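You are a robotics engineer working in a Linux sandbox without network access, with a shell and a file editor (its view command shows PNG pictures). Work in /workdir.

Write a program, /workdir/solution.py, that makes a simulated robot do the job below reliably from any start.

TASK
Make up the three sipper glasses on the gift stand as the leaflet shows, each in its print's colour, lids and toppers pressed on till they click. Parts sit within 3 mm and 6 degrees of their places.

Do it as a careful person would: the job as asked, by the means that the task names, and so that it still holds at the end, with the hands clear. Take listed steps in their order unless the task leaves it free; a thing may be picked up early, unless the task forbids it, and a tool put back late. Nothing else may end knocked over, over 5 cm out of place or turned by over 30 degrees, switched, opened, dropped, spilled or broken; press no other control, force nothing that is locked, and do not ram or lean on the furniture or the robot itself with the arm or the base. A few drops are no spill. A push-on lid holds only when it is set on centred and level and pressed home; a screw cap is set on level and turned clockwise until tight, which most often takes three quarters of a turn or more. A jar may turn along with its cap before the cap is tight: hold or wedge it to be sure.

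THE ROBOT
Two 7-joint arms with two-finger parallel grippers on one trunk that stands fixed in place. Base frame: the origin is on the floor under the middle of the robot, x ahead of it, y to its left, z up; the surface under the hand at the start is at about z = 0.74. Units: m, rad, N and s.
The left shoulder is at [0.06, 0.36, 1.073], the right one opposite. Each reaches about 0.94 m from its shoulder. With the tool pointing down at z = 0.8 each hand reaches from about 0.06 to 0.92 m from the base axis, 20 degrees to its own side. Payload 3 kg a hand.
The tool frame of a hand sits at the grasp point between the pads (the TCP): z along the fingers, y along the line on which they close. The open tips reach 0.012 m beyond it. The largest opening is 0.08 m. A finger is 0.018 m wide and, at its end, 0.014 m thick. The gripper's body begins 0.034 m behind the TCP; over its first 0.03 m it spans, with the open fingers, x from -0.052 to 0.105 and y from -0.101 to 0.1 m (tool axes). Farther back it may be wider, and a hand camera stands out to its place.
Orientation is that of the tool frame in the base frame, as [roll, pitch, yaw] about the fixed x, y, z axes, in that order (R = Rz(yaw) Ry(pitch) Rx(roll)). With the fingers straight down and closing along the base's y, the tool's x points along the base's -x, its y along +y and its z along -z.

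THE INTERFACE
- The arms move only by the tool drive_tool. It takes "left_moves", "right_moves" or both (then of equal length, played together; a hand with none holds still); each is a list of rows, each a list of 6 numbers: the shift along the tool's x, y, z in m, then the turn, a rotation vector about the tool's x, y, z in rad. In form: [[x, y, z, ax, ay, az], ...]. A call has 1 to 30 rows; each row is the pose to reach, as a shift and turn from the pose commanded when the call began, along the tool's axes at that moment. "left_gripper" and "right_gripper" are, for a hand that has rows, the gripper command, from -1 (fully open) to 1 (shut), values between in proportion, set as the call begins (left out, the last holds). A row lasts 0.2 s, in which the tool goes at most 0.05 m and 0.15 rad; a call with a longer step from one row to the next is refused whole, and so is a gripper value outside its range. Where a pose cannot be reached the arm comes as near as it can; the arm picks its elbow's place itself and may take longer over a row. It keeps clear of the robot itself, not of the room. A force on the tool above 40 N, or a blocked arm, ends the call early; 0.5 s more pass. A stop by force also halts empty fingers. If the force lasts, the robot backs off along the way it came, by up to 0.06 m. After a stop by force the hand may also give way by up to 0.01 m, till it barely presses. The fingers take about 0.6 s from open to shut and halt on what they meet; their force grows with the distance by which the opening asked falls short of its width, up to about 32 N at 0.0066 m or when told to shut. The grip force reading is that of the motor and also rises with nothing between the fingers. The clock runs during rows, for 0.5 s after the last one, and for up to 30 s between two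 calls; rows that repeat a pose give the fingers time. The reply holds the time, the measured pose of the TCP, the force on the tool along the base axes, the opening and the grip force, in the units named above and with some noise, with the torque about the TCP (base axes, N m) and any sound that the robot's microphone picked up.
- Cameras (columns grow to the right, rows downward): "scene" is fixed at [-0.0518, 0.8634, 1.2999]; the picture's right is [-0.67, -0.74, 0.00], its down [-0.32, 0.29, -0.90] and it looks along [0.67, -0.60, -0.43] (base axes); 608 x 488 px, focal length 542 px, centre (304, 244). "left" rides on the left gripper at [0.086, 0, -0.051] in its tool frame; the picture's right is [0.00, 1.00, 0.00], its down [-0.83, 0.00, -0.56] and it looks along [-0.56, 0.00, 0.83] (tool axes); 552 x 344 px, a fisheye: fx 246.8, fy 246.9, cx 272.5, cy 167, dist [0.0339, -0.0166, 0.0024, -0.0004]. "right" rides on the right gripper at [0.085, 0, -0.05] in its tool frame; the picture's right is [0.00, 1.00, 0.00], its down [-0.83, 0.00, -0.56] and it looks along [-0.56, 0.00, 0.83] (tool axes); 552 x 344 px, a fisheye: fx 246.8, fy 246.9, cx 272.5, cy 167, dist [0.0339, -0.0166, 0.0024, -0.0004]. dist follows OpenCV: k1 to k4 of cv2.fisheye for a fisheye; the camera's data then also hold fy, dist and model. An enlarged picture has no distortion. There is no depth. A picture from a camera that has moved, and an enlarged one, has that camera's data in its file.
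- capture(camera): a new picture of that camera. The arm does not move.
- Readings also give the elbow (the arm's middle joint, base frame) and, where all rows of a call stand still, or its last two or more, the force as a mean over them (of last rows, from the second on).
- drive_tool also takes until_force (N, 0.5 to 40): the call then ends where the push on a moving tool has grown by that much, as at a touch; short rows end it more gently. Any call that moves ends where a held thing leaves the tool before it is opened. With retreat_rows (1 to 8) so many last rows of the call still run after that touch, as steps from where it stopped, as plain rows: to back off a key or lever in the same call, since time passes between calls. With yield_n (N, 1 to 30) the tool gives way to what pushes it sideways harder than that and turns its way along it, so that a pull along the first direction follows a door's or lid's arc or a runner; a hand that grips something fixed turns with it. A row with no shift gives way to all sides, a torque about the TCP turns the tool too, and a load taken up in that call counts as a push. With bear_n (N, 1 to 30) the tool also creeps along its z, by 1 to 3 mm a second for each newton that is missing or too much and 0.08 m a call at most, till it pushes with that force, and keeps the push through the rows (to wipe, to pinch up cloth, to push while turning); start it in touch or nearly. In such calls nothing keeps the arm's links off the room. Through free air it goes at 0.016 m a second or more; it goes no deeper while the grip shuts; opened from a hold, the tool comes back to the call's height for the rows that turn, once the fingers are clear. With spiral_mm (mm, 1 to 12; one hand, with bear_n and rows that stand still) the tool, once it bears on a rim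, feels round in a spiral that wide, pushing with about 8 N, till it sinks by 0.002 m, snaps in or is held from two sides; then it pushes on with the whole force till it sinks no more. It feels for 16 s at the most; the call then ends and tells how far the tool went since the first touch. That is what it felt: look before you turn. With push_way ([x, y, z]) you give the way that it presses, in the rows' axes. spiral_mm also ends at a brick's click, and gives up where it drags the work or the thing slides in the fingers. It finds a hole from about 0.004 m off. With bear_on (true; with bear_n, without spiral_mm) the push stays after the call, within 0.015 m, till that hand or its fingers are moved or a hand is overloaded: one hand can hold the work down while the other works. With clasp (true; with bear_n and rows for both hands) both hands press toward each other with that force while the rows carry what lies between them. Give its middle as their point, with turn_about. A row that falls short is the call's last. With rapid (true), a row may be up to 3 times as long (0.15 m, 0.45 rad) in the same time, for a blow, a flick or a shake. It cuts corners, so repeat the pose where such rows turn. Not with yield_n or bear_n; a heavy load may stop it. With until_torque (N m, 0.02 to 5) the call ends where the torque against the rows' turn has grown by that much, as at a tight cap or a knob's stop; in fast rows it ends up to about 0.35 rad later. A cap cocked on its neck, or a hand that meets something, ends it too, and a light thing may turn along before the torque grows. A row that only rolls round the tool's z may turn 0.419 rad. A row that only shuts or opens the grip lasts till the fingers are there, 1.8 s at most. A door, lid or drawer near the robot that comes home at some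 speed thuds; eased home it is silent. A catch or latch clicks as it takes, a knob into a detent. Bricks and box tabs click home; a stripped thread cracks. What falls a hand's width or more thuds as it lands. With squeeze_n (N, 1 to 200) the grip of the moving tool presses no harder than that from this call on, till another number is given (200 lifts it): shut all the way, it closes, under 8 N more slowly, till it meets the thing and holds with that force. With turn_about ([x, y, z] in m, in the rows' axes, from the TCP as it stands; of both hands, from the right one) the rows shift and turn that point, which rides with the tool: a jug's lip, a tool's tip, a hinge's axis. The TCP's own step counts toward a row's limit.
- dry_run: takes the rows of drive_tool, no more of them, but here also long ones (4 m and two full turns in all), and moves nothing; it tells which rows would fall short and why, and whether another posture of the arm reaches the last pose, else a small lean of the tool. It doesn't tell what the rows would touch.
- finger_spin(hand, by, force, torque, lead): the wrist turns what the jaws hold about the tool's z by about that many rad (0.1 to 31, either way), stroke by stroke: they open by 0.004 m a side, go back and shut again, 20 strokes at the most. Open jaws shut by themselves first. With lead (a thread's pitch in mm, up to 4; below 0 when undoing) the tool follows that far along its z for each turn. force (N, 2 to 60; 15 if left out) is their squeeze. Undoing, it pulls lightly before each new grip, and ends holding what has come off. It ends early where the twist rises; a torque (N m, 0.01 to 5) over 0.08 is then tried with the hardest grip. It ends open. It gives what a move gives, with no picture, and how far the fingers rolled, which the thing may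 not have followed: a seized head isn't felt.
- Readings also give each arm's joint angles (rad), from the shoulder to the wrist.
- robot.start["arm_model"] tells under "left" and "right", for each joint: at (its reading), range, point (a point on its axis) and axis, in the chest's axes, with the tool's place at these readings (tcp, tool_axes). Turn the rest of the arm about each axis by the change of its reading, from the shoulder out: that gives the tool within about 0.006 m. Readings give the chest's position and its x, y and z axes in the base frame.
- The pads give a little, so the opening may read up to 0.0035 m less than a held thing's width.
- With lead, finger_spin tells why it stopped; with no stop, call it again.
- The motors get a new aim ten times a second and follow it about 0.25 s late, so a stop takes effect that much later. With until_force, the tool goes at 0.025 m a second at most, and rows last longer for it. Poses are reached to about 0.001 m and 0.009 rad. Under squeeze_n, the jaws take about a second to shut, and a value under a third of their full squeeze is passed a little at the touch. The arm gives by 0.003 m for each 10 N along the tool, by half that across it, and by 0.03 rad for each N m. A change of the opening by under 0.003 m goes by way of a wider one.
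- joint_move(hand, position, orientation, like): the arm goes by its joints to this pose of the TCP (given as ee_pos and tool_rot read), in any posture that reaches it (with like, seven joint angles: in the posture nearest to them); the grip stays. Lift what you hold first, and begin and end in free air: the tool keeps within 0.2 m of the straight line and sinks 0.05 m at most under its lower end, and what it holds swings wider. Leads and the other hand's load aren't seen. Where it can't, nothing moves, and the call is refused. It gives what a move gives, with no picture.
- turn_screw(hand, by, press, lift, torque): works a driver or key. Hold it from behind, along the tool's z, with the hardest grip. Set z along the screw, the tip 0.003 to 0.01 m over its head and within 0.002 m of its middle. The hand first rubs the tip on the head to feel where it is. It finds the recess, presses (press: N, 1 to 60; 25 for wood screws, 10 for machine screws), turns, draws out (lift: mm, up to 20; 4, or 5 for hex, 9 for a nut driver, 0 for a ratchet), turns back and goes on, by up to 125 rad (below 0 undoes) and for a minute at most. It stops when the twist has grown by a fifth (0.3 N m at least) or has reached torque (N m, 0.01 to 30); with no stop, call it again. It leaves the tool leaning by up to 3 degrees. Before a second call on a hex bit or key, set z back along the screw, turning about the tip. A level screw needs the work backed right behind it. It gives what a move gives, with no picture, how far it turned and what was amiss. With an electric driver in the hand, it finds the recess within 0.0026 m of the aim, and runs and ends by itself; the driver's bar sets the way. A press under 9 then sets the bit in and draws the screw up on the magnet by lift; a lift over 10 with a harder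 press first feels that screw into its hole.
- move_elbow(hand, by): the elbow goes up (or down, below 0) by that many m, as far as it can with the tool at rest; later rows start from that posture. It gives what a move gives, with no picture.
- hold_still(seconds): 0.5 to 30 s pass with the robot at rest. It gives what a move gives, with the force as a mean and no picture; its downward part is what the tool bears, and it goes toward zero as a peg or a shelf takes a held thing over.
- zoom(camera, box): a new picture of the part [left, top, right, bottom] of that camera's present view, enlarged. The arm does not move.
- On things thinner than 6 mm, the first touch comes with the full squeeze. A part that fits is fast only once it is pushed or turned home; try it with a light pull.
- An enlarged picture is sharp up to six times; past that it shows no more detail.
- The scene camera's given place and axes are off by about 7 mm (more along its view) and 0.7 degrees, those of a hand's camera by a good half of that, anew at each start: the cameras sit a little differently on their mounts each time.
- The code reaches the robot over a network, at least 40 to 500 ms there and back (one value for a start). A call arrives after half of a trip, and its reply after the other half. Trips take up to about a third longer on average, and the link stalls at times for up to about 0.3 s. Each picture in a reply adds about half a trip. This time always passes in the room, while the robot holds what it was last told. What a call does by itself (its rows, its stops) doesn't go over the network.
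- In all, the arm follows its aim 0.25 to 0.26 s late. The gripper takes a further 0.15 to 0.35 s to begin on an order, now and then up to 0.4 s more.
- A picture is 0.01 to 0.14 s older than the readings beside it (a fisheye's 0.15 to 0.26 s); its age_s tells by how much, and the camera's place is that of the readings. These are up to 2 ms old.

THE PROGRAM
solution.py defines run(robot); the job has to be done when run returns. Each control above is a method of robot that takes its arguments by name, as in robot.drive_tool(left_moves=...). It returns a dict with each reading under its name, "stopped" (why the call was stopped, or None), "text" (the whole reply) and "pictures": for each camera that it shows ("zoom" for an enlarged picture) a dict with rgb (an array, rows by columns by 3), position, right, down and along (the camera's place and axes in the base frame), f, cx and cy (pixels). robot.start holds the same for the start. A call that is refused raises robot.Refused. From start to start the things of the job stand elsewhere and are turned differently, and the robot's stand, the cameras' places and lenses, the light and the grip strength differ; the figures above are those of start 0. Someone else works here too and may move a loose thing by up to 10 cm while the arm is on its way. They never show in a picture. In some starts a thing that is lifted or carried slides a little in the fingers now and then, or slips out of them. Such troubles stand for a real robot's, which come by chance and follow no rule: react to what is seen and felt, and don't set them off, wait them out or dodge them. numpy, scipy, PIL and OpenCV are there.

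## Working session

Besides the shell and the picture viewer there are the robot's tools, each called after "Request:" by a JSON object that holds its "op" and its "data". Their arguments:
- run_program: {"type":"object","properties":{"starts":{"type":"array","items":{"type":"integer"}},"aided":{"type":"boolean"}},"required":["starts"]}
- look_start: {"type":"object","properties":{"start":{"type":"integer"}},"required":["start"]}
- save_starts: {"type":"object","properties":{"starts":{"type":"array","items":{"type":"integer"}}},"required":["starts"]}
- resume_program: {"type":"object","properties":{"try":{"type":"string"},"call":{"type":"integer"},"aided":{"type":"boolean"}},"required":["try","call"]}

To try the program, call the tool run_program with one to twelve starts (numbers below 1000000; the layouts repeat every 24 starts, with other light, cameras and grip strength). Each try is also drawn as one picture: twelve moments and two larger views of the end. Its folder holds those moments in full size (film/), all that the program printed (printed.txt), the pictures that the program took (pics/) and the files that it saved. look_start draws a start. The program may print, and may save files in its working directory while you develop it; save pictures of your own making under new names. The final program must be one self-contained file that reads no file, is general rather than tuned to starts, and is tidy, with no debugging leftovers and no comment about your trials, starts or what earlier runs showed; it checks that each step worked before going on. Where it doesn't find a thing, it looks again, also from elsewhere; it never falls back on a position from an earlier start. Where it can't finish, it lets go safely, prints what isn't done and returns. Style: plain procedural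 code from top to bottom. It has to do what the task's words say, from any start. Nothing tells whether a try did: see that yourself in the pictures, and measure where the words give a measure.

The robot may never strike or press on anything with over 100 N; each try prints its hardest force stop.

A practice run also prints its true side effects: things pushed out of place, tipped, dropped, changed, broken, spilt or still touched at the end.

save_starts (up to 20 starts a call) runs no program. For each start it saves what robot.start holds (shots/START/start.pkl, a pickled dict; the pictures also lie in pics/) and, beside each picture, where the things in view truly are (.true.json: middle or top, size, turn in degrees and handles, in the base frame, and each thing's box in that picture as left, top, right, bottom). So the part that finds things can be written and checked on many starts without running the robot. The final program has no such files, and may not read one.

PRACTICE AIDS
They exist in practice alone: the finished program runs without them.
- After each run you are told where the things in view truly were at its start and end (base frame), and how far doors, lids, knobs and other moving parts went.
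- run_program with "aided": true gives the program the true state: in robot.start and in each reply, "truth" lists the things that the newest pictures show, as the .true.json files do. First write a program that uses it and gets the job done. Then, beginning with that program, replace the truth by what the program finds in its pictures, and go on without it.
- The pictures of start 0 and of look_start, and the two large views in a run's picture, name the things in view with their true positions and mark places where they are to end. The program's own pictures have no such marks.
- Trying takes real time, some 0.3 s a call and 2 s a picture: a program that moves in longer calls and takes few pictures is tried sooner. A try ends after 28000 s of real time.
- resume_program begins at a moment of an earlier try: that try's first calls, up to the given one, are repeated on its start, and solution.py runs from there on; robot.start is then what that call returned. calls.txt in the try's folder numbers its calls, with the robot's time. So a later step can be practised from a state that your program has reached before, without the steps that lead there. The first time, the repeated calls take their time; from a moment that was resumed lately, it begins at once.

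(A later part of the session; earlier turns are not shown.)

Request:
{"op": "run_program", "data": {"starts": [84,85,86,87,88,89,90,91,92,93,94,95]}}

```text
start 84: the program ran to its end; ended at 1213 s after 818 calls; force stops 0; side effects: none; picture: runs/029_start84/film.png
truly, at the start (base frame, m): gift stand middle [0.78, 0.156, 0.749], turned 178.0 degrees; purple glass boot middle [0.858, 0.599, 0.751], turned -160.0 degrees; sipper glass middle [0.832, 0.318, 0.783], turned -88.0 degrees; purple straw middle [0.786, -0.175, 0.815], turned 0.0 degrees; pink glass boot middle [0.716, 0.503, 0.76], turned 170.0 degrees; sipper glass middle [0.584, 0.643, 0.765], turned 10.0 degrees; pink straw middle [0.606, -0.175, 0.815], turned 0.0 degrees; yellow glass boot middle [0.589, 0.231, 0.751], turned -97.0 degrees; sipper glass middle [0.624, 0.448, 0.792], turned -179.0 degrees; yellow straw middle [0.696, -0.175, 0.815], turned 0.0 degrees; purple sipper lid middle [0.624, -0.084, 0.758], turned 119.0 degrees; purple straw topper middle [0.779, -0.054, 0.758], turned 56.0 degrees; pink sipper lid middle [0.528, -0.057, 0.749], turned -91.0 degrees; pink straw topper middle [0.817, 0.042, 0.749], turned 106.0 degrees; yellow sipper lid middle [0.842, -0.192, 0.755], turned 9.0 degrees; yellow straw topper middle [0.592, -0.245, 0.749], turned -94.0 degrees
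truly, at the end (base frame, m): gift stand middle [0.78, 0.156, 0.749], turned 178.0 degrees; purple glass boot middle [0.862, 0.154, 0.763], turned 156.0 degrees; sipper glass middle [0.862, 0.153, 0.798], turned -75.0 degrees; purple straw middle [0.862, 0.153, 0.826], turned -53.0 degrees; pink glass boot middle [0.78, 0.156, 0.763], turned 135.0 degrees; sipper glass middle [0.78, 0.157, 0.798], turned -141.0 degrees; pink straw middle [0.78, 0.156, 0.826], turned 29.0 degrees; yellow glass boot middle [0.699, 0.159, 0.763], turned -115.0 degrees; sipper glass middle [0.699, 0.159, 0.798], turned 149.0 degrees; yellow straw middle [0.699, 0.158, 0.826], turned 12.0 degrees; purple sipper lid middle [0.862, 0.153, 0.843], turned 157.0 degrees; purple straw topper middle [0.862, 0.153, 0.891], turned -3.0 degrees; pink sipper lid middle [0.78, 0.157, 0.843], turned -53.0 degrees; pink straw topper middle [0.78, 0.156, 0.891], turned 178.0 degrees; yellow sipper lid middle [0.699, 0.159, 0.843], turned 67.0 degrees; yellow straw topper middle [0.699, 0.158, 0.891], turned -123.0 degrees

start 85: the program ran to its end; ended at 1073 s after 704 calls; force stops 0; side effects: none; picture: runs/029_start85/film.png
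truly, at the start (base frame, m): gift stand middle [0.627, 0.074, 0.749], turned -94.0 degrees; purple glass boot middle [0.666, 0.507, 0.751], turned -19.0 degrees; sipper glass middle [0.476, 0.149, 0.783], turned -81.0 degrees; purple straw middle [0.686, -0.275, 0.815], turned 0.0 degrees; pink glass boot middle [0.457, 0.522, 0.751], turned 19.0 degrees; sipper glass middle [0.429, 0.333, 0.765], turned -91.0 degrees; pink straw middle [0.506, -0.275, 0.815], turned 0.0 degrees; yellow glass boot middle [0.737, 0.163, 0.751], turned -162.0 degrees; sipper glass middle [0.702, 0.39, 0.792], turned 23.0 degrees; yellow straw middle [0.596, -0.275, 0.815], turned 0.0 degrees; purple sipper lid middle [0.503, 0.005, 0.749], turned -145.0 degrees; purple straw topper middle [0.542, -0.249, 0.758], turned -92.0 degrees; pink sipper lid middle [0.691, -0.217, 0.758], turned 17.0 degrees; pink straw topper middle [0.763, 0.074, 0.749], turned 64.0 degrees; yellow sipper lid middle [0.743, -0.014, 0.749], turned 84.0 degrees; yellow straw topper middle [0.651, -0.314, 0.749], turned 166.0 degrees
truly, at the end (base frame, m): gift stand middle [0.627, 0.074, 0.749], turned -94.0 degrees; purple glass boot middle [0.633, 0.154, 0.763], turned -24.0 degrees; sipper glass middle [0.633, 0.154, 0.798], turned -71.0 degrees; purple straw middle [0.633, 0.155, 0.826], turned 40.0 degrees; pink glass boot middle [0.627, 0.073, 0.763], turned -8.0 degrees; sipper glass middle [0.627, 0.072, 0.798], turned -64.0 degrees; pink straw middle [0.627, 0.072, 0.826], turned 25.0 degrees; yellow glass boot middle [0.621, -0.007, 0.763], turned 163.0 degrees; sipper glass middle [0.62, -0.007, 0.798], turned -27.0 degrees; yellow straw middle [0.621, -0.007, 0.826], turned 25.0 degrees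; purple sipper lid middle [0.633, 0.154, 0.843], turned -154.0 degrees; purple straw topper middle [0.633, 0.154, 0.891], turned -35.0 degrees; pink sipper lid middle [0.627, 0.072, 0.843], turned 7.0 degrees; pink straw topper middle [0.627, 0.072, 0.891], turned 25.0 degrees; yellow sipper lid middle [0.62, -0.007, 0.843], turned -17.0 degrees; yellow straw topper middle [0.621, -0.007, 0.891], turned 145.0 degrees

start 86: the program ran to its end; ended at 1141 s after 730 calls; force stops 0; side effects: none; picture: runs/029_start86/film.png
truly, at the start (base frame, m): gift stand middle [0.541, 0.093, 0.749], turned 103.0 degrees; purple glass boot middle [0.591, 0.295, 0.76], turned 173.0 degrees; sipper glass middle [0.698, 0.427, 0.792], turned -52.0 degrees; purple straw middle [0.736, -0.275, 0.815], turned 0.0 degrees; pink glass boot middle [0.863, 0.329, 0.751], turned 43.0 degrees; sipper glass middle [0.539, 0.536, 0.765], turned 179.0 degrees; pink straw middle [0.556, -0.275, 0.815], turned 0.0 degrees; yellow glass boot middle [0.743, 0.14, 0.751], turned 7.0 degrees; sipper glass middle [0.682, 0.285, 0.792], turned 102.0 degrees; yellow straw middle [0.646, -0.275, 0.815], turned 0.0 degrees; purple sipper lid middle [0.79, -0.2, 0.755], turned -100.0 degrees; purple straw topper middle [0.496, -0.129, 0.749], turned 154.0 degrees; pink sipper lid middle [0.619, -0.194, 0.758], turned 50.0 degrees; pink straw topper middle [0.871, -0.326, 0.749], turned 0.0 degrees; yellow sipper lid middle [0.724, -0.081, 0.755], turned -57.0 degrees; yellow straw topper middle [0.548, -0.144, 0.758], turned -90.0 degrees
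truly, at the end (base frame, m): gift stand middle [0.541, 0.093, 0.749], turned 103.0 degrees; purple glass boot middle [0.56, 0.013, 0.763], turned 112.0 degrees; sipper glass middle [0.56, 0.013, 0.798], turned -99.0 degrees; purple straw middle [0.56, 0.013, 0.826], turned 30.0 degrees; pink glass boot middle [0.541, 0.094, 0.763], turned -21.0 degrees; sipper glass middle [0.541, 0.094, 0.798], turned -35.0 degrees; pink straw middle [0.541, 0.094, 0.826], turned 44.0 degrees; yellow glass boot middle [0.524, 0.173, 0.763], turned -12.0 degrees; sipper glass middle [0.523, 0.173, 0.798], turned 85.0 degrees; yellow straw middle [0.523, 0.173, 0.826], turned 45.0 degrees; purple sipper lid middle [0.56, 0.013, 0.843], turned -56.0 degrees; purple straw topper middle [0.56, 0.013, 0.891], turned 163.0 degrees; pink sipper lid middle [0.541, 0.093, 0.843], turned 37.0 degrees; pink straw topper middle [0.541, 0.094, 0.891], turned 43.0 degrees; yellow sipper lid middle [0.523, 0.173, 0.843], turned 15.0 degrees; yellow straw topper middle [0.523, 0.173, 0.891], turned -77.0 degrees

start 87: the program ran to its end; ended at 1508 s after 1469 calls; force stops 0; side effects: none; picture: runs/029_start87/film.png
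truly, at the start (base frame, m): gift stand middle [0.661, 0.069, 0.749], turned -88.0 degrees; purple glass boot middle [0.524, 0.474, 0.756], turned 160.0 degrees; sipper glass middle [0.743, 0.513, 0.783], turned -20.0 degrees; purple straw middle [0.736, -0.275, 0.815], turned 0.0 degrees; pink glass boot middle [0.778, 0.326, 0.76], turned 36.0 degrees; sipper glass middle [0.634, 0.511, 0.783], turned 159.0 degrees; pink straw middle [0.556, -0.275, 0.815], turned 0.0 degrees; yellow glass boot middle [0.53, 0.158, 0.751], turned -35.0 degrees; sipper glass middle [0.503, 0.049, 0.783], turned 82.0 degrees; yellow straw middle [0.646, -0.275, 0.815], turned 0.0 degrees; purple sipper lid middle [0.582, -0.409, 0.749], turned -18.0 degrees; purple straw topper middle [0.795, -0.178, 0.749], turned -18.0 degrees; pink sipper lid middle [0.476, -0.205, 0.749], turned -100.0 degrees; pink straw topper middle [0.772, 0.016, 0.749], turned -54.0 degrees; yellow sipper lid middle [0.917, -0.213, 0.749], turned -74.0 degrees; yellow straw topper middle [0.719, -0.092, 0.758], turned -47.0 degrees
truly, at the end (base frame, m): gift stand middle [0.661, 0.069, 0.749], turned -88.0 degrees; purple glass boot middle [0.659, 0.152, 0.763], turned 149.0 degrees; sipper glass middle [0.66, 0.152, 0.798], turned -49.0 degrees; purple straw middle [0.66, 0.153, 0.826], turned 31.0 degrees; pink glass boot middle [0.66, 0.069, 0.763], turned 2.0 degrees; sipper glass middle [0.659, 0.069, 0.798], turned 100.0 degrees; pink straw middle [0.659, 0.07, 0.826], turned 17.0 degrees; yellow glass boot middle [0.663, -0.014, 0.763], turned -3.0 degrees; sipper glass middle [0.663, -0.014, 0.798], turned 83.0 degrees; yellow straw middle [0.662, -0.014, 0.826], turned 32.0 degrees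; purple sipper lid middle [0.66, 0.152, 0.843], turned 23.0 degrees; purple straw topper middle [0.66, 0.153, 0.891], turned -29.0 degrees; pink sipper lid middle [0.659, 0.069, 0.843], turned -41.0 degrees; pink straw topper middle [0.659, 0.069, 0.891], turned 92.0 degrees; yellow sipper lid middle [0.663, -0.014, 0.843], turned -74.0 degrees; yellow straw topper middle [0.664, -0.013, 0.891], turned -148.0 degrees

start 88: the program ran to its end; ended at 928 s after 613 calls; force stops 0; side effects: none; picture: runs/029_start88/film.png
truly, at the start (base frame, m): gift stand middle [0.58, 0.212, 0.749], turned -180.0 degrees; purple glass boot middle [0.754, 0.318, 0.751], turned -1.0 degrees; sipper glass middle [0.701, 0.53, 0.792], turned 35.0 degrees; purple straw middle [0.7, -0.169, 0.815], turned -2.0 degrees; pink glass boot middle [0.716, 0.422, 0.76], turned 53.0 degrees; sipper glass middle [0.665, 0.63, 0.783], turned -129.0 degrees; pink straw middle [0.521, -0.164, 0.815], turned -2.0 degrees; yellow glass boot middle [0.435, 0.422, 0.756], turned -33.0 degrees; sipper glass middle [0.539, 0.403, 0.792], turned -106.0 degrees; yellow straw middle [0.61, -0.166, 0.815], turned -2.0 degrees; purple sipper lid middle [0.48, 0.088, 0.749], turned -51.0 degrees; purple straw topper middle [0.808, -0.255, 0.749], turned 151.0 degrees; pink sipper lid middle [0.445, -0.275, 0.749], turned -118.0 degrees; pink straw topper middle [0.793, -0.094, 0.749], turned 94.0 degrees; yellow sipper lid middle [0.698, -0.326, 0.749], turned 123.0 degrees; yellow straw topper middle [0.669, 0.085, 0.749], turned 111.0 degrees
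truly, at the end (base frame, m): gift stand middle [0.58, 0.212, 0.749], turned -180.0 degrees; purple glass boot middle [0.662, 0.213, 0.763], turned -16.0 degrees; sipper glass middle [0.661, 0.213, 0.798], turned 5.0 degrees; purple straw middle [0.66, 0.213, 0.826], turned 28.0 degrees; pink glass boot middle [0.579, 0.211, 0.763], turned 66.0 degrees; sipper glass middle [0.579, 0.211, 0.798], turned -158.0 degrees; pink straw middle [0.579, 0.212, 0.826], turned 30.0 degrees; yellow glass boot middle [0.498, 0.21, 0.763], turned -54.0 degrees; sipper glass middle [0.498, 0.209, 0.798], turned -136.0 degrees; yellow straw middle [0.497, 0.209, 0.826], turned 30.0 degrees; purple sipper lid middle [0.661, 0.213, 0.843], turned -21.0 degrees; purple straw topper middle [0.662, 0.213, 0.891], turned 120.0 degrees; pink sipper lid middle [0.579, 0.211, 0.843], turned -109.0 degrees; pink straw topper middle [0.579, 0.212, 0.891], turned 121.0 degrees; yellow sipper lid middle [0.498, 0.209, 0.843], turned 151.0 degrees; yellow straw topper middle [0.497, 0.209, 0.891], turned -179.0 degrees

start 89: the program ran to its end; ended at 1202 s after 723 calls; force stops 0; side effects: none; picture: runs/029_start89/film.png
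truly, at the start (base frame, m): gift stand middle [0.734, 0.115, 0.749], turned -120.0 degrees; purple glass boot middle [0.479, 0.189, 0.751], turned 175.0 degrees; sipper glass middle [0.767, 0.523, 0.765], turned 7.0 degrees; purple straw middle [0.739, -0.311, 0.815], turned -6.0 degrees; pink glass boot middle [0.552, 0.242, 0.756], turned -88.0 degrees; sipper glass middle [0.547, 0.517, 0.783], turned 45.0 degrees; pink straw middle [0.56, -0.291, 0.815], turned -6.0 degrees; yellow glass boot middle [0.629, 0.325, 0.76], turned 30.0 degrees; sipper glass middle [0.685, 0.446, 0.792], turned 146.0 degrees; yellow straw middle [0.65, -0.301, 0.815], turned -6.0 degrees; purple sipper lid middle [0.789, -0.222, 0.758], turned -158.0 degrees; purple straw topper middle [0.598, 0.002, 0.749], turned -68.0 degrees; pink sipper lid middle [0.563, 0.141, 0.749], turned 27.0 degrees; pink straw topper middle [0.728, -0.054, 0.749], turned -20.0 degrees; yellow sipper lid middle [0.509, -0.227, 0.754], turned 162.0 degrees; yellow straw topper middle [0.805, -0.048, 0.749], turned 172.0 degrees
truly, at the end (base frame, m): gift stand middle [0.734, 0.115, 0.749], turned -120.0 degrees; purple glass boot middle [0.775, 0.186, 0.763], turned 159.0 degrees; sipper glass middle [0.774, 0.187, 0.798], turned 108.0 degrees; purple straw middle [0.774, 0.186, 0.826], turned 129.0 degrees; pink glass boot middle [0.733, 0.115, 0.763], turned -49.0 degrees; sipper glass middle [0.733, 0.115, 0.798], turned -30.0 degrees; pink straw middle [0.733, 0.115, 0.826], turned 7.0 degrees; yellow glass boot middle [0.692, 0.043, 0.763], turned -54.0 degrees; sipper glass middle [0.692, 0.043, 0.798], turned 71.0 degrees; yellow straw middle [0.692, 0.042, 0.826], turned 23.0 degrees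; purple sipper lid middle [0.774, 0.187, 0.843], turned -115.0 degrees; purple straw topper middle [0.774, 0.186, 0.891], turned -121.0 degrees; pink sipper lid middle [0.733, 0.115, 0.843], turned 4.0 degrees; pink straw topper middle [0.733, 0.115, 0.891], turned -60.0 degrees; yellow sipper lid middle [0.692, 0.043, 0.843], turned 106.0 degrees; yellow straw topper middle [0.693, 0.044, 0.891], turned -120.0 degrees

start 90: the program ran to its end; ended at 995 s after 611 calls; force stops 0; side effects: none; picture: runs/029_start90/film.png
truly, at the start (base frame, m): gift stand middle [0.616, 0.185, 0.749], turned -90.0 degrees; purple glass boot middle [0.503, 0.32, 0.751], turned -162.0 degrees; sipper glass middle [0.727, 0.114, 0.783], turned 31.0 degrees; purple straw middle [0.651, -0.159, 0.815], turned 4.0 degrees; pink glass boot middle [0.781, 0.497, 0.756], turned -10.0 degrees; sipper glass middle [0.439, 0.611, 0.783], turned 16.0 degrees; pink straw middle [0.472, -0.172, 0.815], turned 4.0 degrees; yellow glass boot middle [0.478, 0.119, 0.751], turned -106.0 degrees; sipper glass middle [0.584, 0.567, 0.792], turned -152.0 degrees; yellow straw middle [0.561, -0.165, 0.815], turned 4.0 degrees; purple sipper lid middle [0.534, -0.292, 0.749], turned -78.0 degrees; purple straw topper middle [0.613, 0.022, 0.758], turned -89.0 degrees; pink sipper lid middle [0.547, -0.066, 0.758], turned 68.0 degrees; pink straw topper middle [0.75, 0.031, 0.749], turned -132.0 degrees; yellow sipper lid middle [0.706, -0.141, 0.755], turned -175.0 degrees; yellow straw topper middle [0.481, -0.004, 0.758], turned -66.0 degrees
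truly, at the end (base frame, m): gift stand middle [0.616, 0.185, 0.749], turned -90.0 degrees; purple glass boot middle [0.617, 0.268, 0.763], turned -162.0 degrees; sipper glass middle [0.616, 0.267, 0.798], turned 46.0 degrees; purple straw middle [0.616, 0.266, 0.826], turned 34.0 degrees; pink glass boot middle [0.617, 0.184, 0.763], turned -68.0 degrees; sipper glass middle [0.617, 0.184, 0.798], turned -59.0 degrees; pink straw middle [0.617, 0.183, 0.826], turned 49.0 degrees; yellow glass boot middle [0.616, 0.103, 0.763], turned -91.0 degrees; sipper glass middle [0.616, 0.103, 0.798], turned 148.0 degrees; yellow straw middle [0.617, 0.103, 0.826], turned 18.0 degrees; purple sipper lid middle [0.616, 0.267, 0.843], turned -109.0 degrees; purple straw topper middle [0.616, 0.267, 0.891], turned -150.0 degrees; pink sipper lid middle [0.617, 0.184, 0.843], turned 104.0 degrees; pink straw topper middle [0.617, 0.183, 0.891], turned -151.0 degrees; yellow sipper lid middle [0.616, 0.103, 0.843], turned -102.0 degrees; yellow straw topper middle [0.617, 0.103, 0.891], turned -30.0 degrees

start 91: the program ran to its end; ended at 1260 s after 744 calls; force stops 0; side effects: none; picture: runs/029_start91/film.png
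truly, at the start (base frame, m): gift stand middle [0.733, 0.116, 0.749], turned -88.0 degrees; purple glass boot middle [0.847, 0.475, 0.757], turned -76.0 degrees; sipper glass middle [0.798, 0.39, 0.792], turned -96.0 degrees; purple straw middle [0.786, -0.225, 0.815], turned 0.0 degrees; pink glass boot middle [0.847, 0.058, 0.751], turned 179.0 degrees; sipper glass middle [0.58, 0.581, 0.765], turned 172.0 degrees; pink straw middle [0.606, -0.225, 0.815], turned 0.0 degrees; yellow glass boot middle [0.763, 0.567, 0.751], turned -92.0 degrees; sipper glass middle [0.604, 0.325, 0.792], turned -81.0 degrees; yellow straw middle [0.696, -0.225, 0.815], turned 0.0 degrees; purple sipper lid middle [0.646, -0.327, 0.749], turned 113.0 degrees; purple straw topper middle [0.824, 0.196, 0.749], turned 16.0 degrees; pink sipper lid middle [0.571, 0.05, 0.749], turned -47.0 degrees; pink straw topper middle [0.532, -0.256, 0.749], turned 58.0 degrees; yellow sipper lid middle [0.575, 0.141, 0.749], turned 127.0 degrees; yellow straw topper middle [0.669, -0.168, 0.758], turned -86.0 degrees
truly, at the end (base frame, m): gift stand middle [0.732, 0.117, 0.749], turned -88.0 degrees; purple glass boot middle [0.73, 0.199, 0.763], turned -60.0 degrees; sipper glass middle [0.73, 0.198, 0.798], turned -108.0 degrees; purple straw middle [0.73, 0.199, 0.826], turned 17.0 degrees; pink glass boot middle [0.732, 0.117, 0.763], turned -177.0 degrees; sipper glass middle [0.731, 0.118, 0.798], turned -169.0 degrees; pink straw middle [0.73, 0.118, 0.826], turned 34.0 degrees; yellow glass boot middle [0.735, 0.036, 0.763], turned -150.0 degrees; sipper glass middle [0.735, 0.036, 0.798], turned -124.0 degrees; yellow straw middle [0.735, 0.036, 0.826], turned 16.0 degrees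; purple sipper lid middle [0.73, 0.198, 0.843], turned 37.0 degrees; purple straw topper middle [0.73, 0.199, 0.891], turned 151.0 degrees; pink sipper lid middle [0.731, 0.118, 0.843], turned -30.0 degrees; pink straw topper middle [0.73, 0.118, 0.891], turned 152.0 degrees; yellow sipper lid middle [0.735, 0.036, 0.843], turned 106.0 degrees; yellow straw topper middle [0.735, 0.036, 0.891], turned -148.0 degrees

start 92: the program ran to its end; ended at 1015 s after 641 calls; force stops 0; side effects: none; picture: runs/029_start92/film.png
truly, at the start (base frame, m): gift stand middle [0.665, 0.216, 0.749], turned 4.0 degrees; purple glass boot middle [0.587, 0.384, 0.76], turned 78.0 degrees; sipper glass middle [0.913, 0.514, 0.783], turned -61.0 degrees; purple straw middle [0.736, -0.225, 0.815], turned 0.0 degrees; pink glass boot middle [0.636, 0.085, 0.751], turned 3.0 degrees; sipper glass middle [0.54, 0.515, 0.792], turned -131.0 degrees; pink straw middle [0.556, -0.225, 0.815], turned 0.0 degrees; yellow glass boot middle [0.464, 0.251, 0.751], turned -32.0 degrees; sipper glass middle [0.698, 0.458, 0.792], turned -98.0 degrees; yellow straw middle [0.646, -0.225, 0.815], turned 0.0 degrees; purple sipper lid middle [0.521, 0.006, 0.749], turned -173.0 degrees; purple straw topper middle [0.795, -0.247, 0.749], turned -22.0 degrees; pink sipper lid middle [0.769, -0.083, 0.758], turned 35.0 degrees; pink straw topper middle [0.644, -0.177, 0.758], turned 116.0 degrees; yellow sipper lid middle [0.514, -0.307, 0.749], turned -132.0 degrees; yellow straw topper middle [0.647, -0.082, 0.758], turned -31.0 degrees
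truly, at the end (base frame, m): gift stand middle [0.665, 0.215, 0.749], turned 4.0 degrees; purple glass boot middle [0.583, 0.209, 0.763], turned 66.0 degrees; sipper glass middle [0.583, 0.208, 0.798], turned -87.0 degrees; purple straw middle [0.582, 0.208, 0.826], turned 50.0 degrees; pink glass boot middle [0.666, 0.215, 0.763], turned 6.0 degrees; sipper glass middle [0.666, 0.215, 0.798], turned -156.0 degrees; pink straw middle [0.665, 0.215, 0.826], turned 35.0 degrees; yellow glass boot middle [0.747, 0.221, 0.763], turned -28.0 degrees; sipper glass middle [0.748, 0.221, 0.798], turned -124.0 degrees; yellow straw middle [0.748, 0.222, 0.826], turned 19.0 degrees; purple sipper lid middle [0.583, 0.208, 0.843], turned -154.0 degrees; purple straw topper middle [0.582, 0.208, 0.891], turned 64.0 degrees; pink sipper lid middle [0.666, 0.215, 0.843], turned -28.0 degrees; pink straw topper middle [0.666, 0.215, 0.891], turned -177.0 degrees; yellow sipper lid middle [0.748, 0.221, 0.843], turned -174.0 degrees; yellow straw topper middle [0.748, 0.222, 0.891], turned -56.0 degrees

start 93: the program ran to its end; ended at 1086 s after 734 calls; force stops 0; side effects: none; picture: runs/029_start93/film.png
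truly, at the start (base frame, m): gift stand middle [0.606, 0.203, 0.749], turned -104.0 degrees; purple glass boot middle [0.74, 0.256, 0.751], turned -147.0 degrees; sipper glass middle [0.403, 0.41, 0.765], turned 98.0 degrees; purple straw middle [0.686, -0.175, 0.815], turned 0.0 degrees; pink glass boot middle [0.476, 0.544, 0.76], turned 51.0 degrees; sipper glass middle [0.465, 0.252, 0.783], turned 0.0 degrees; pink straw middle [0.506, -0.175, 0.815], turned 0.0 degrees; yellow glass boot middle [0.742, 0.448, 0.76], turned 61.0 degrees; sipper glass middle [0.585, 0.557, 0.792], turned -5.0 degrees; yellow straw middle [0.596, -0.175, 0.815], turned 0.0 degrees; purple sipper lid middle [0.49, -0.296, 0.749], turned -112.0 degrees; purple straw topper middle [0.561, -0.14, 0.758], turned -23.0 degrees; pink sipper lid middle [0.823, -0.215, 0.749], turned 161.0 degrees; pink straw topper middle [0.65, -0.193, 0.758], turned 103.0 degrees; yellow sipper lid middle [0.735, -0.006, 0.757], turned 164.0 degrees; yellow straw topper middle [0.769, -0.291, 0.749], turned -13.0 degrees
truly, at the end (base frame, m): gift stand middle [0.606, 0.203, 0.749], turned -104.0 degrees; purple glass boot middle [0.625, 0.282, 0.763], turned -101.0 degrees; sipper glass middle [0.624, 0.282, 0.798], turned -116.0 degrees; purple straw middle [0.624, 0.282, 0.826], turned 31.0 degrees; pink glass boot middle [0.607, 0.204, 0.763], turned 7.0 degrees; sipper glass middle [0.608, 0.204, 0.798], turned -29.0 degrees; pink straw middle [0.608, 0.204, 0.826], turned 32.0 degrees; yellow glass boot middle [0.588, 0.123, 0.763], turned 17.0 degrees; sipper glass middle [0.588, 0.124, 0.798], turned -78.0 degrees; yellow straw middle [0.588, 0.125, 0.826], turned 34.0 degrees;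 purple sipper lid middle [0.624, 0.282, 0.843], turned -51.0 degrees; purple straw topper middle [0.624, 0.282, 0.891], turned -43.0 degrees; pink sipper lid middle [0.608, 0.204, 0.843], turned 149.0 degrees; pink straw topper middle [0.609, 0.206, 0.891], turned -163.0 degrees; yellow sipper lid middle [0.588, 0.124, 0.843], turned 157.0 degrees; yellow straw topper middle [0.588, 0.125, 0.891], turned 77.0 degrees

start 94: the program ran to its end; ended at 1066 s after 680 calls; force stops 0; side effects: none; picture: runs/029_start94/film.png
truly, at the start (base frame, m): gift stand middle [0.643, 0.244, 0.749], turned 11.0 degrees; purple glass boot middle [0.534, 0.369, 0.76], turned 68.0 degrees; sipper glass middle [0.649, 0.414, 0.792], turned -9.0 degrees; purple straw middle [0.679, -0.211, 0.815], turned -2.0 degrees; pink glass boot middle [0.525, 0.604, 0.751], turned 8.0 degrees; sipper glass middle [0.514, 0.463, 0.792], turned 118.0 degrees; pink straw middle [0.499, -0.204, 0.815], turned -2.0 degrees; yellow glass boot middle [0.417, 0.5, 0.751], turned 48.0 degrees; sipper glass middle [0.854, 0.528, 0.783], turned 122.0 degrees; yellow straw middle [0.589, -0.208, 0.815], turned -2.0 degrees; purple sipper lid middle [0.738, 0.043, 0.749], turned 108.0 degrees; purple straw topper middle [0.639, -0.14, 0.758], turned -167.0 degrees; pink sipper lid middle [0.452, 0.237, 0.749], turned -139.0 degrees; pink straw topper middle [0.819, -0.071, 0.749], turned -93.0 degrees; yellow sipper lid middle [0.582, 0.091, 0.749], turned 86.0 degrees; yellow straw topper middle [0.549, -0.148, 0.758], turned -134.0 degrees
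truly, at the end (base frame, m): gift stand middle [0.643, 0.244, 0.749], turned 11.0 degrees; purple glass boot middle [0.561, 0.229, 0.763], turned 154.0 degrees; sipper glass middle [0.561, 0.23, 0.798], turned -28.0 degrees; purple straw middle [0.56, 0.23, 0.826], turned 39.0 degrees; pink glass boot middle [0.643, 0.243, 0.763], turned -57.0 degrees; sipper glass middle [0.643, 0.242, 0.798], turned 99.0 degrees; pink straw middle [0.643, 0.242, 0.826], turned 39.0 degrees; yellow glass boot middle [0.724, 0.258, 0.763], turned 44.0 degrees; sipper glass middle [0.724, 0.258, 0.798], turned 103.0 degrees; yellow straw middle [0.724, 0.257, 0.826], turned 39.0 degrees; purple sipper lid middle [0.561, 0.23, 0.843], turned 107.0 degrees; purple straw topper middle [0.56, 0.23, 0.891], turned -109.0 degrees; pink sipper lid middle [0.643, 0.242, 0.843], turned -127.0 degrees; pink straw topper middle [0.644, 0.244, 0.891], turned -47.0 degrees; yellow sipper lid middle [0.724, 0.258, 0.843], turned 100.0 degrees; yellow straw topper middle [0.724, 0.257, 0.891], turned -109.0 degrees

start 95: the program ran to its end; ended at 902 s after 637 calls; force stops 0; side effects: none; picture: runs/029_start95/film.png
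truly, at the start (base frame, m): gift stand middle [0.573, 0.116, 0.749], turned -93.0 degrees; purple glass boot middle [0.515, 0.382, 0.76], turned -107.0 degrees; sipper glass middle [0.676, 0.439, 0.792], turned 54.0 degrees; purple straw middle [0.669, -0.229, 0.815], turned 1.0 degrees; pink glass boot middle [0.407, 0.277, 0.751], turned 2.0 degrees; sipper glass middle [0.723, 0.277, 0.783], turned -114.0 degrees; pink straw middle [0.489, -0.231, 0.815], turned 1.0 degrees; yellow glass boot middle [0.55, 0.52, 0.757], turned 146.0 degrees; sipper glass middle [0.701, 0.103, 0.783], turned -67.0 degrees; yellow straw middle [0.579, -0.23, 0.815], turned 1.0 degrees; purple sipper lid middle [0.39, -0.172, 0.749], turned -112.0 degrees; purple straw topper middle [0.514, -0.187, 0.758], turned -53.0 degrees; pink sipper lid middle [0.468, 0.185, 0.749], turned -93.0 degrees; pink straw topper middle [0.695, -0.301, 0.749], turned 56.0 degrees; yellow sipper lid middle [0.705, 0.024, 0.749], turned 93.0 degrees; yellow straw topper middle [0.372, 0.143, 0.749], turned -131.0 degrees
truly, at the end (base frame, m): gift stand middle [0.573, 0.116, 0.749], turned -93.0 degrees; purple glass boot middle [0.578, 0.197, 0.763], turned -140.0 degrees; sipper glass middle [0.578, 0.197, 0.798], turned 36.0 degrees; purple straw middle [0.577, 0.198, 0.826], turned 42.0 degrees; pink glass boot middle [0.573, 0.116, 0.763], turned -18.0 degrees; sipper glass middle [0.573, 0.116, 0.798], turned -147.0 degrees; pink straw middle [0.572, 0.116, 0.826], turned 27.0 degrees; yellow glass boot middle [0.568, 0.033, 0.763], turned 59.0 degrees; sipper glass middle [0.567, 0.033, 0.798], turned -85.0 degrees; yellow straw middle [0.567, 0.034, 0.826], turned 27.0 degrees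; purple sipper lid middle [0.578, 0.197, 0.843], turned -56.0 degrees; purple straw topper middle [0.577, 0.198, 0.891], turned 26.0 degrees; pink sipper lid middle [0.573, 0.116, 0.843], turned -135.0 degrees; pink straw topper middle [0.572, 0.116, 0.891], turned -153.0 degrees; yellow sipper lid middle [0.567, 0.033, 0.843], turned 90.0 degrees; yellow straw topper middle [0.567, 0.033, 0.891], turned -93.0 degrees
```

```bash
cd /workdir && ls runs/029_start93 runs/029_start93/film | head -60; cat runs/029_start93/printed.txt; for s in 84 85 86 87 88 89 90 91 92 93 94 95; do echo "== $s"; cat runs/029_start$s/printed.txt; done
```

```text
runs/029_start93:
calls.txt
film
film.png
pics
printed.txt
solution.py

runs/029_start93/film:
00_0s.png
01_35s.png
02_91s.png
03_134s.png
04_198s.png
05_282s.png
06_349s.png
07_480s.png
08_592s.png
09_815s.png
10_953s.png
11_1086s.png
== 84
== 85
== 86
== 87
== 88
== 89
== 90
== 91
== 92
== 93
== 94
== 95
```

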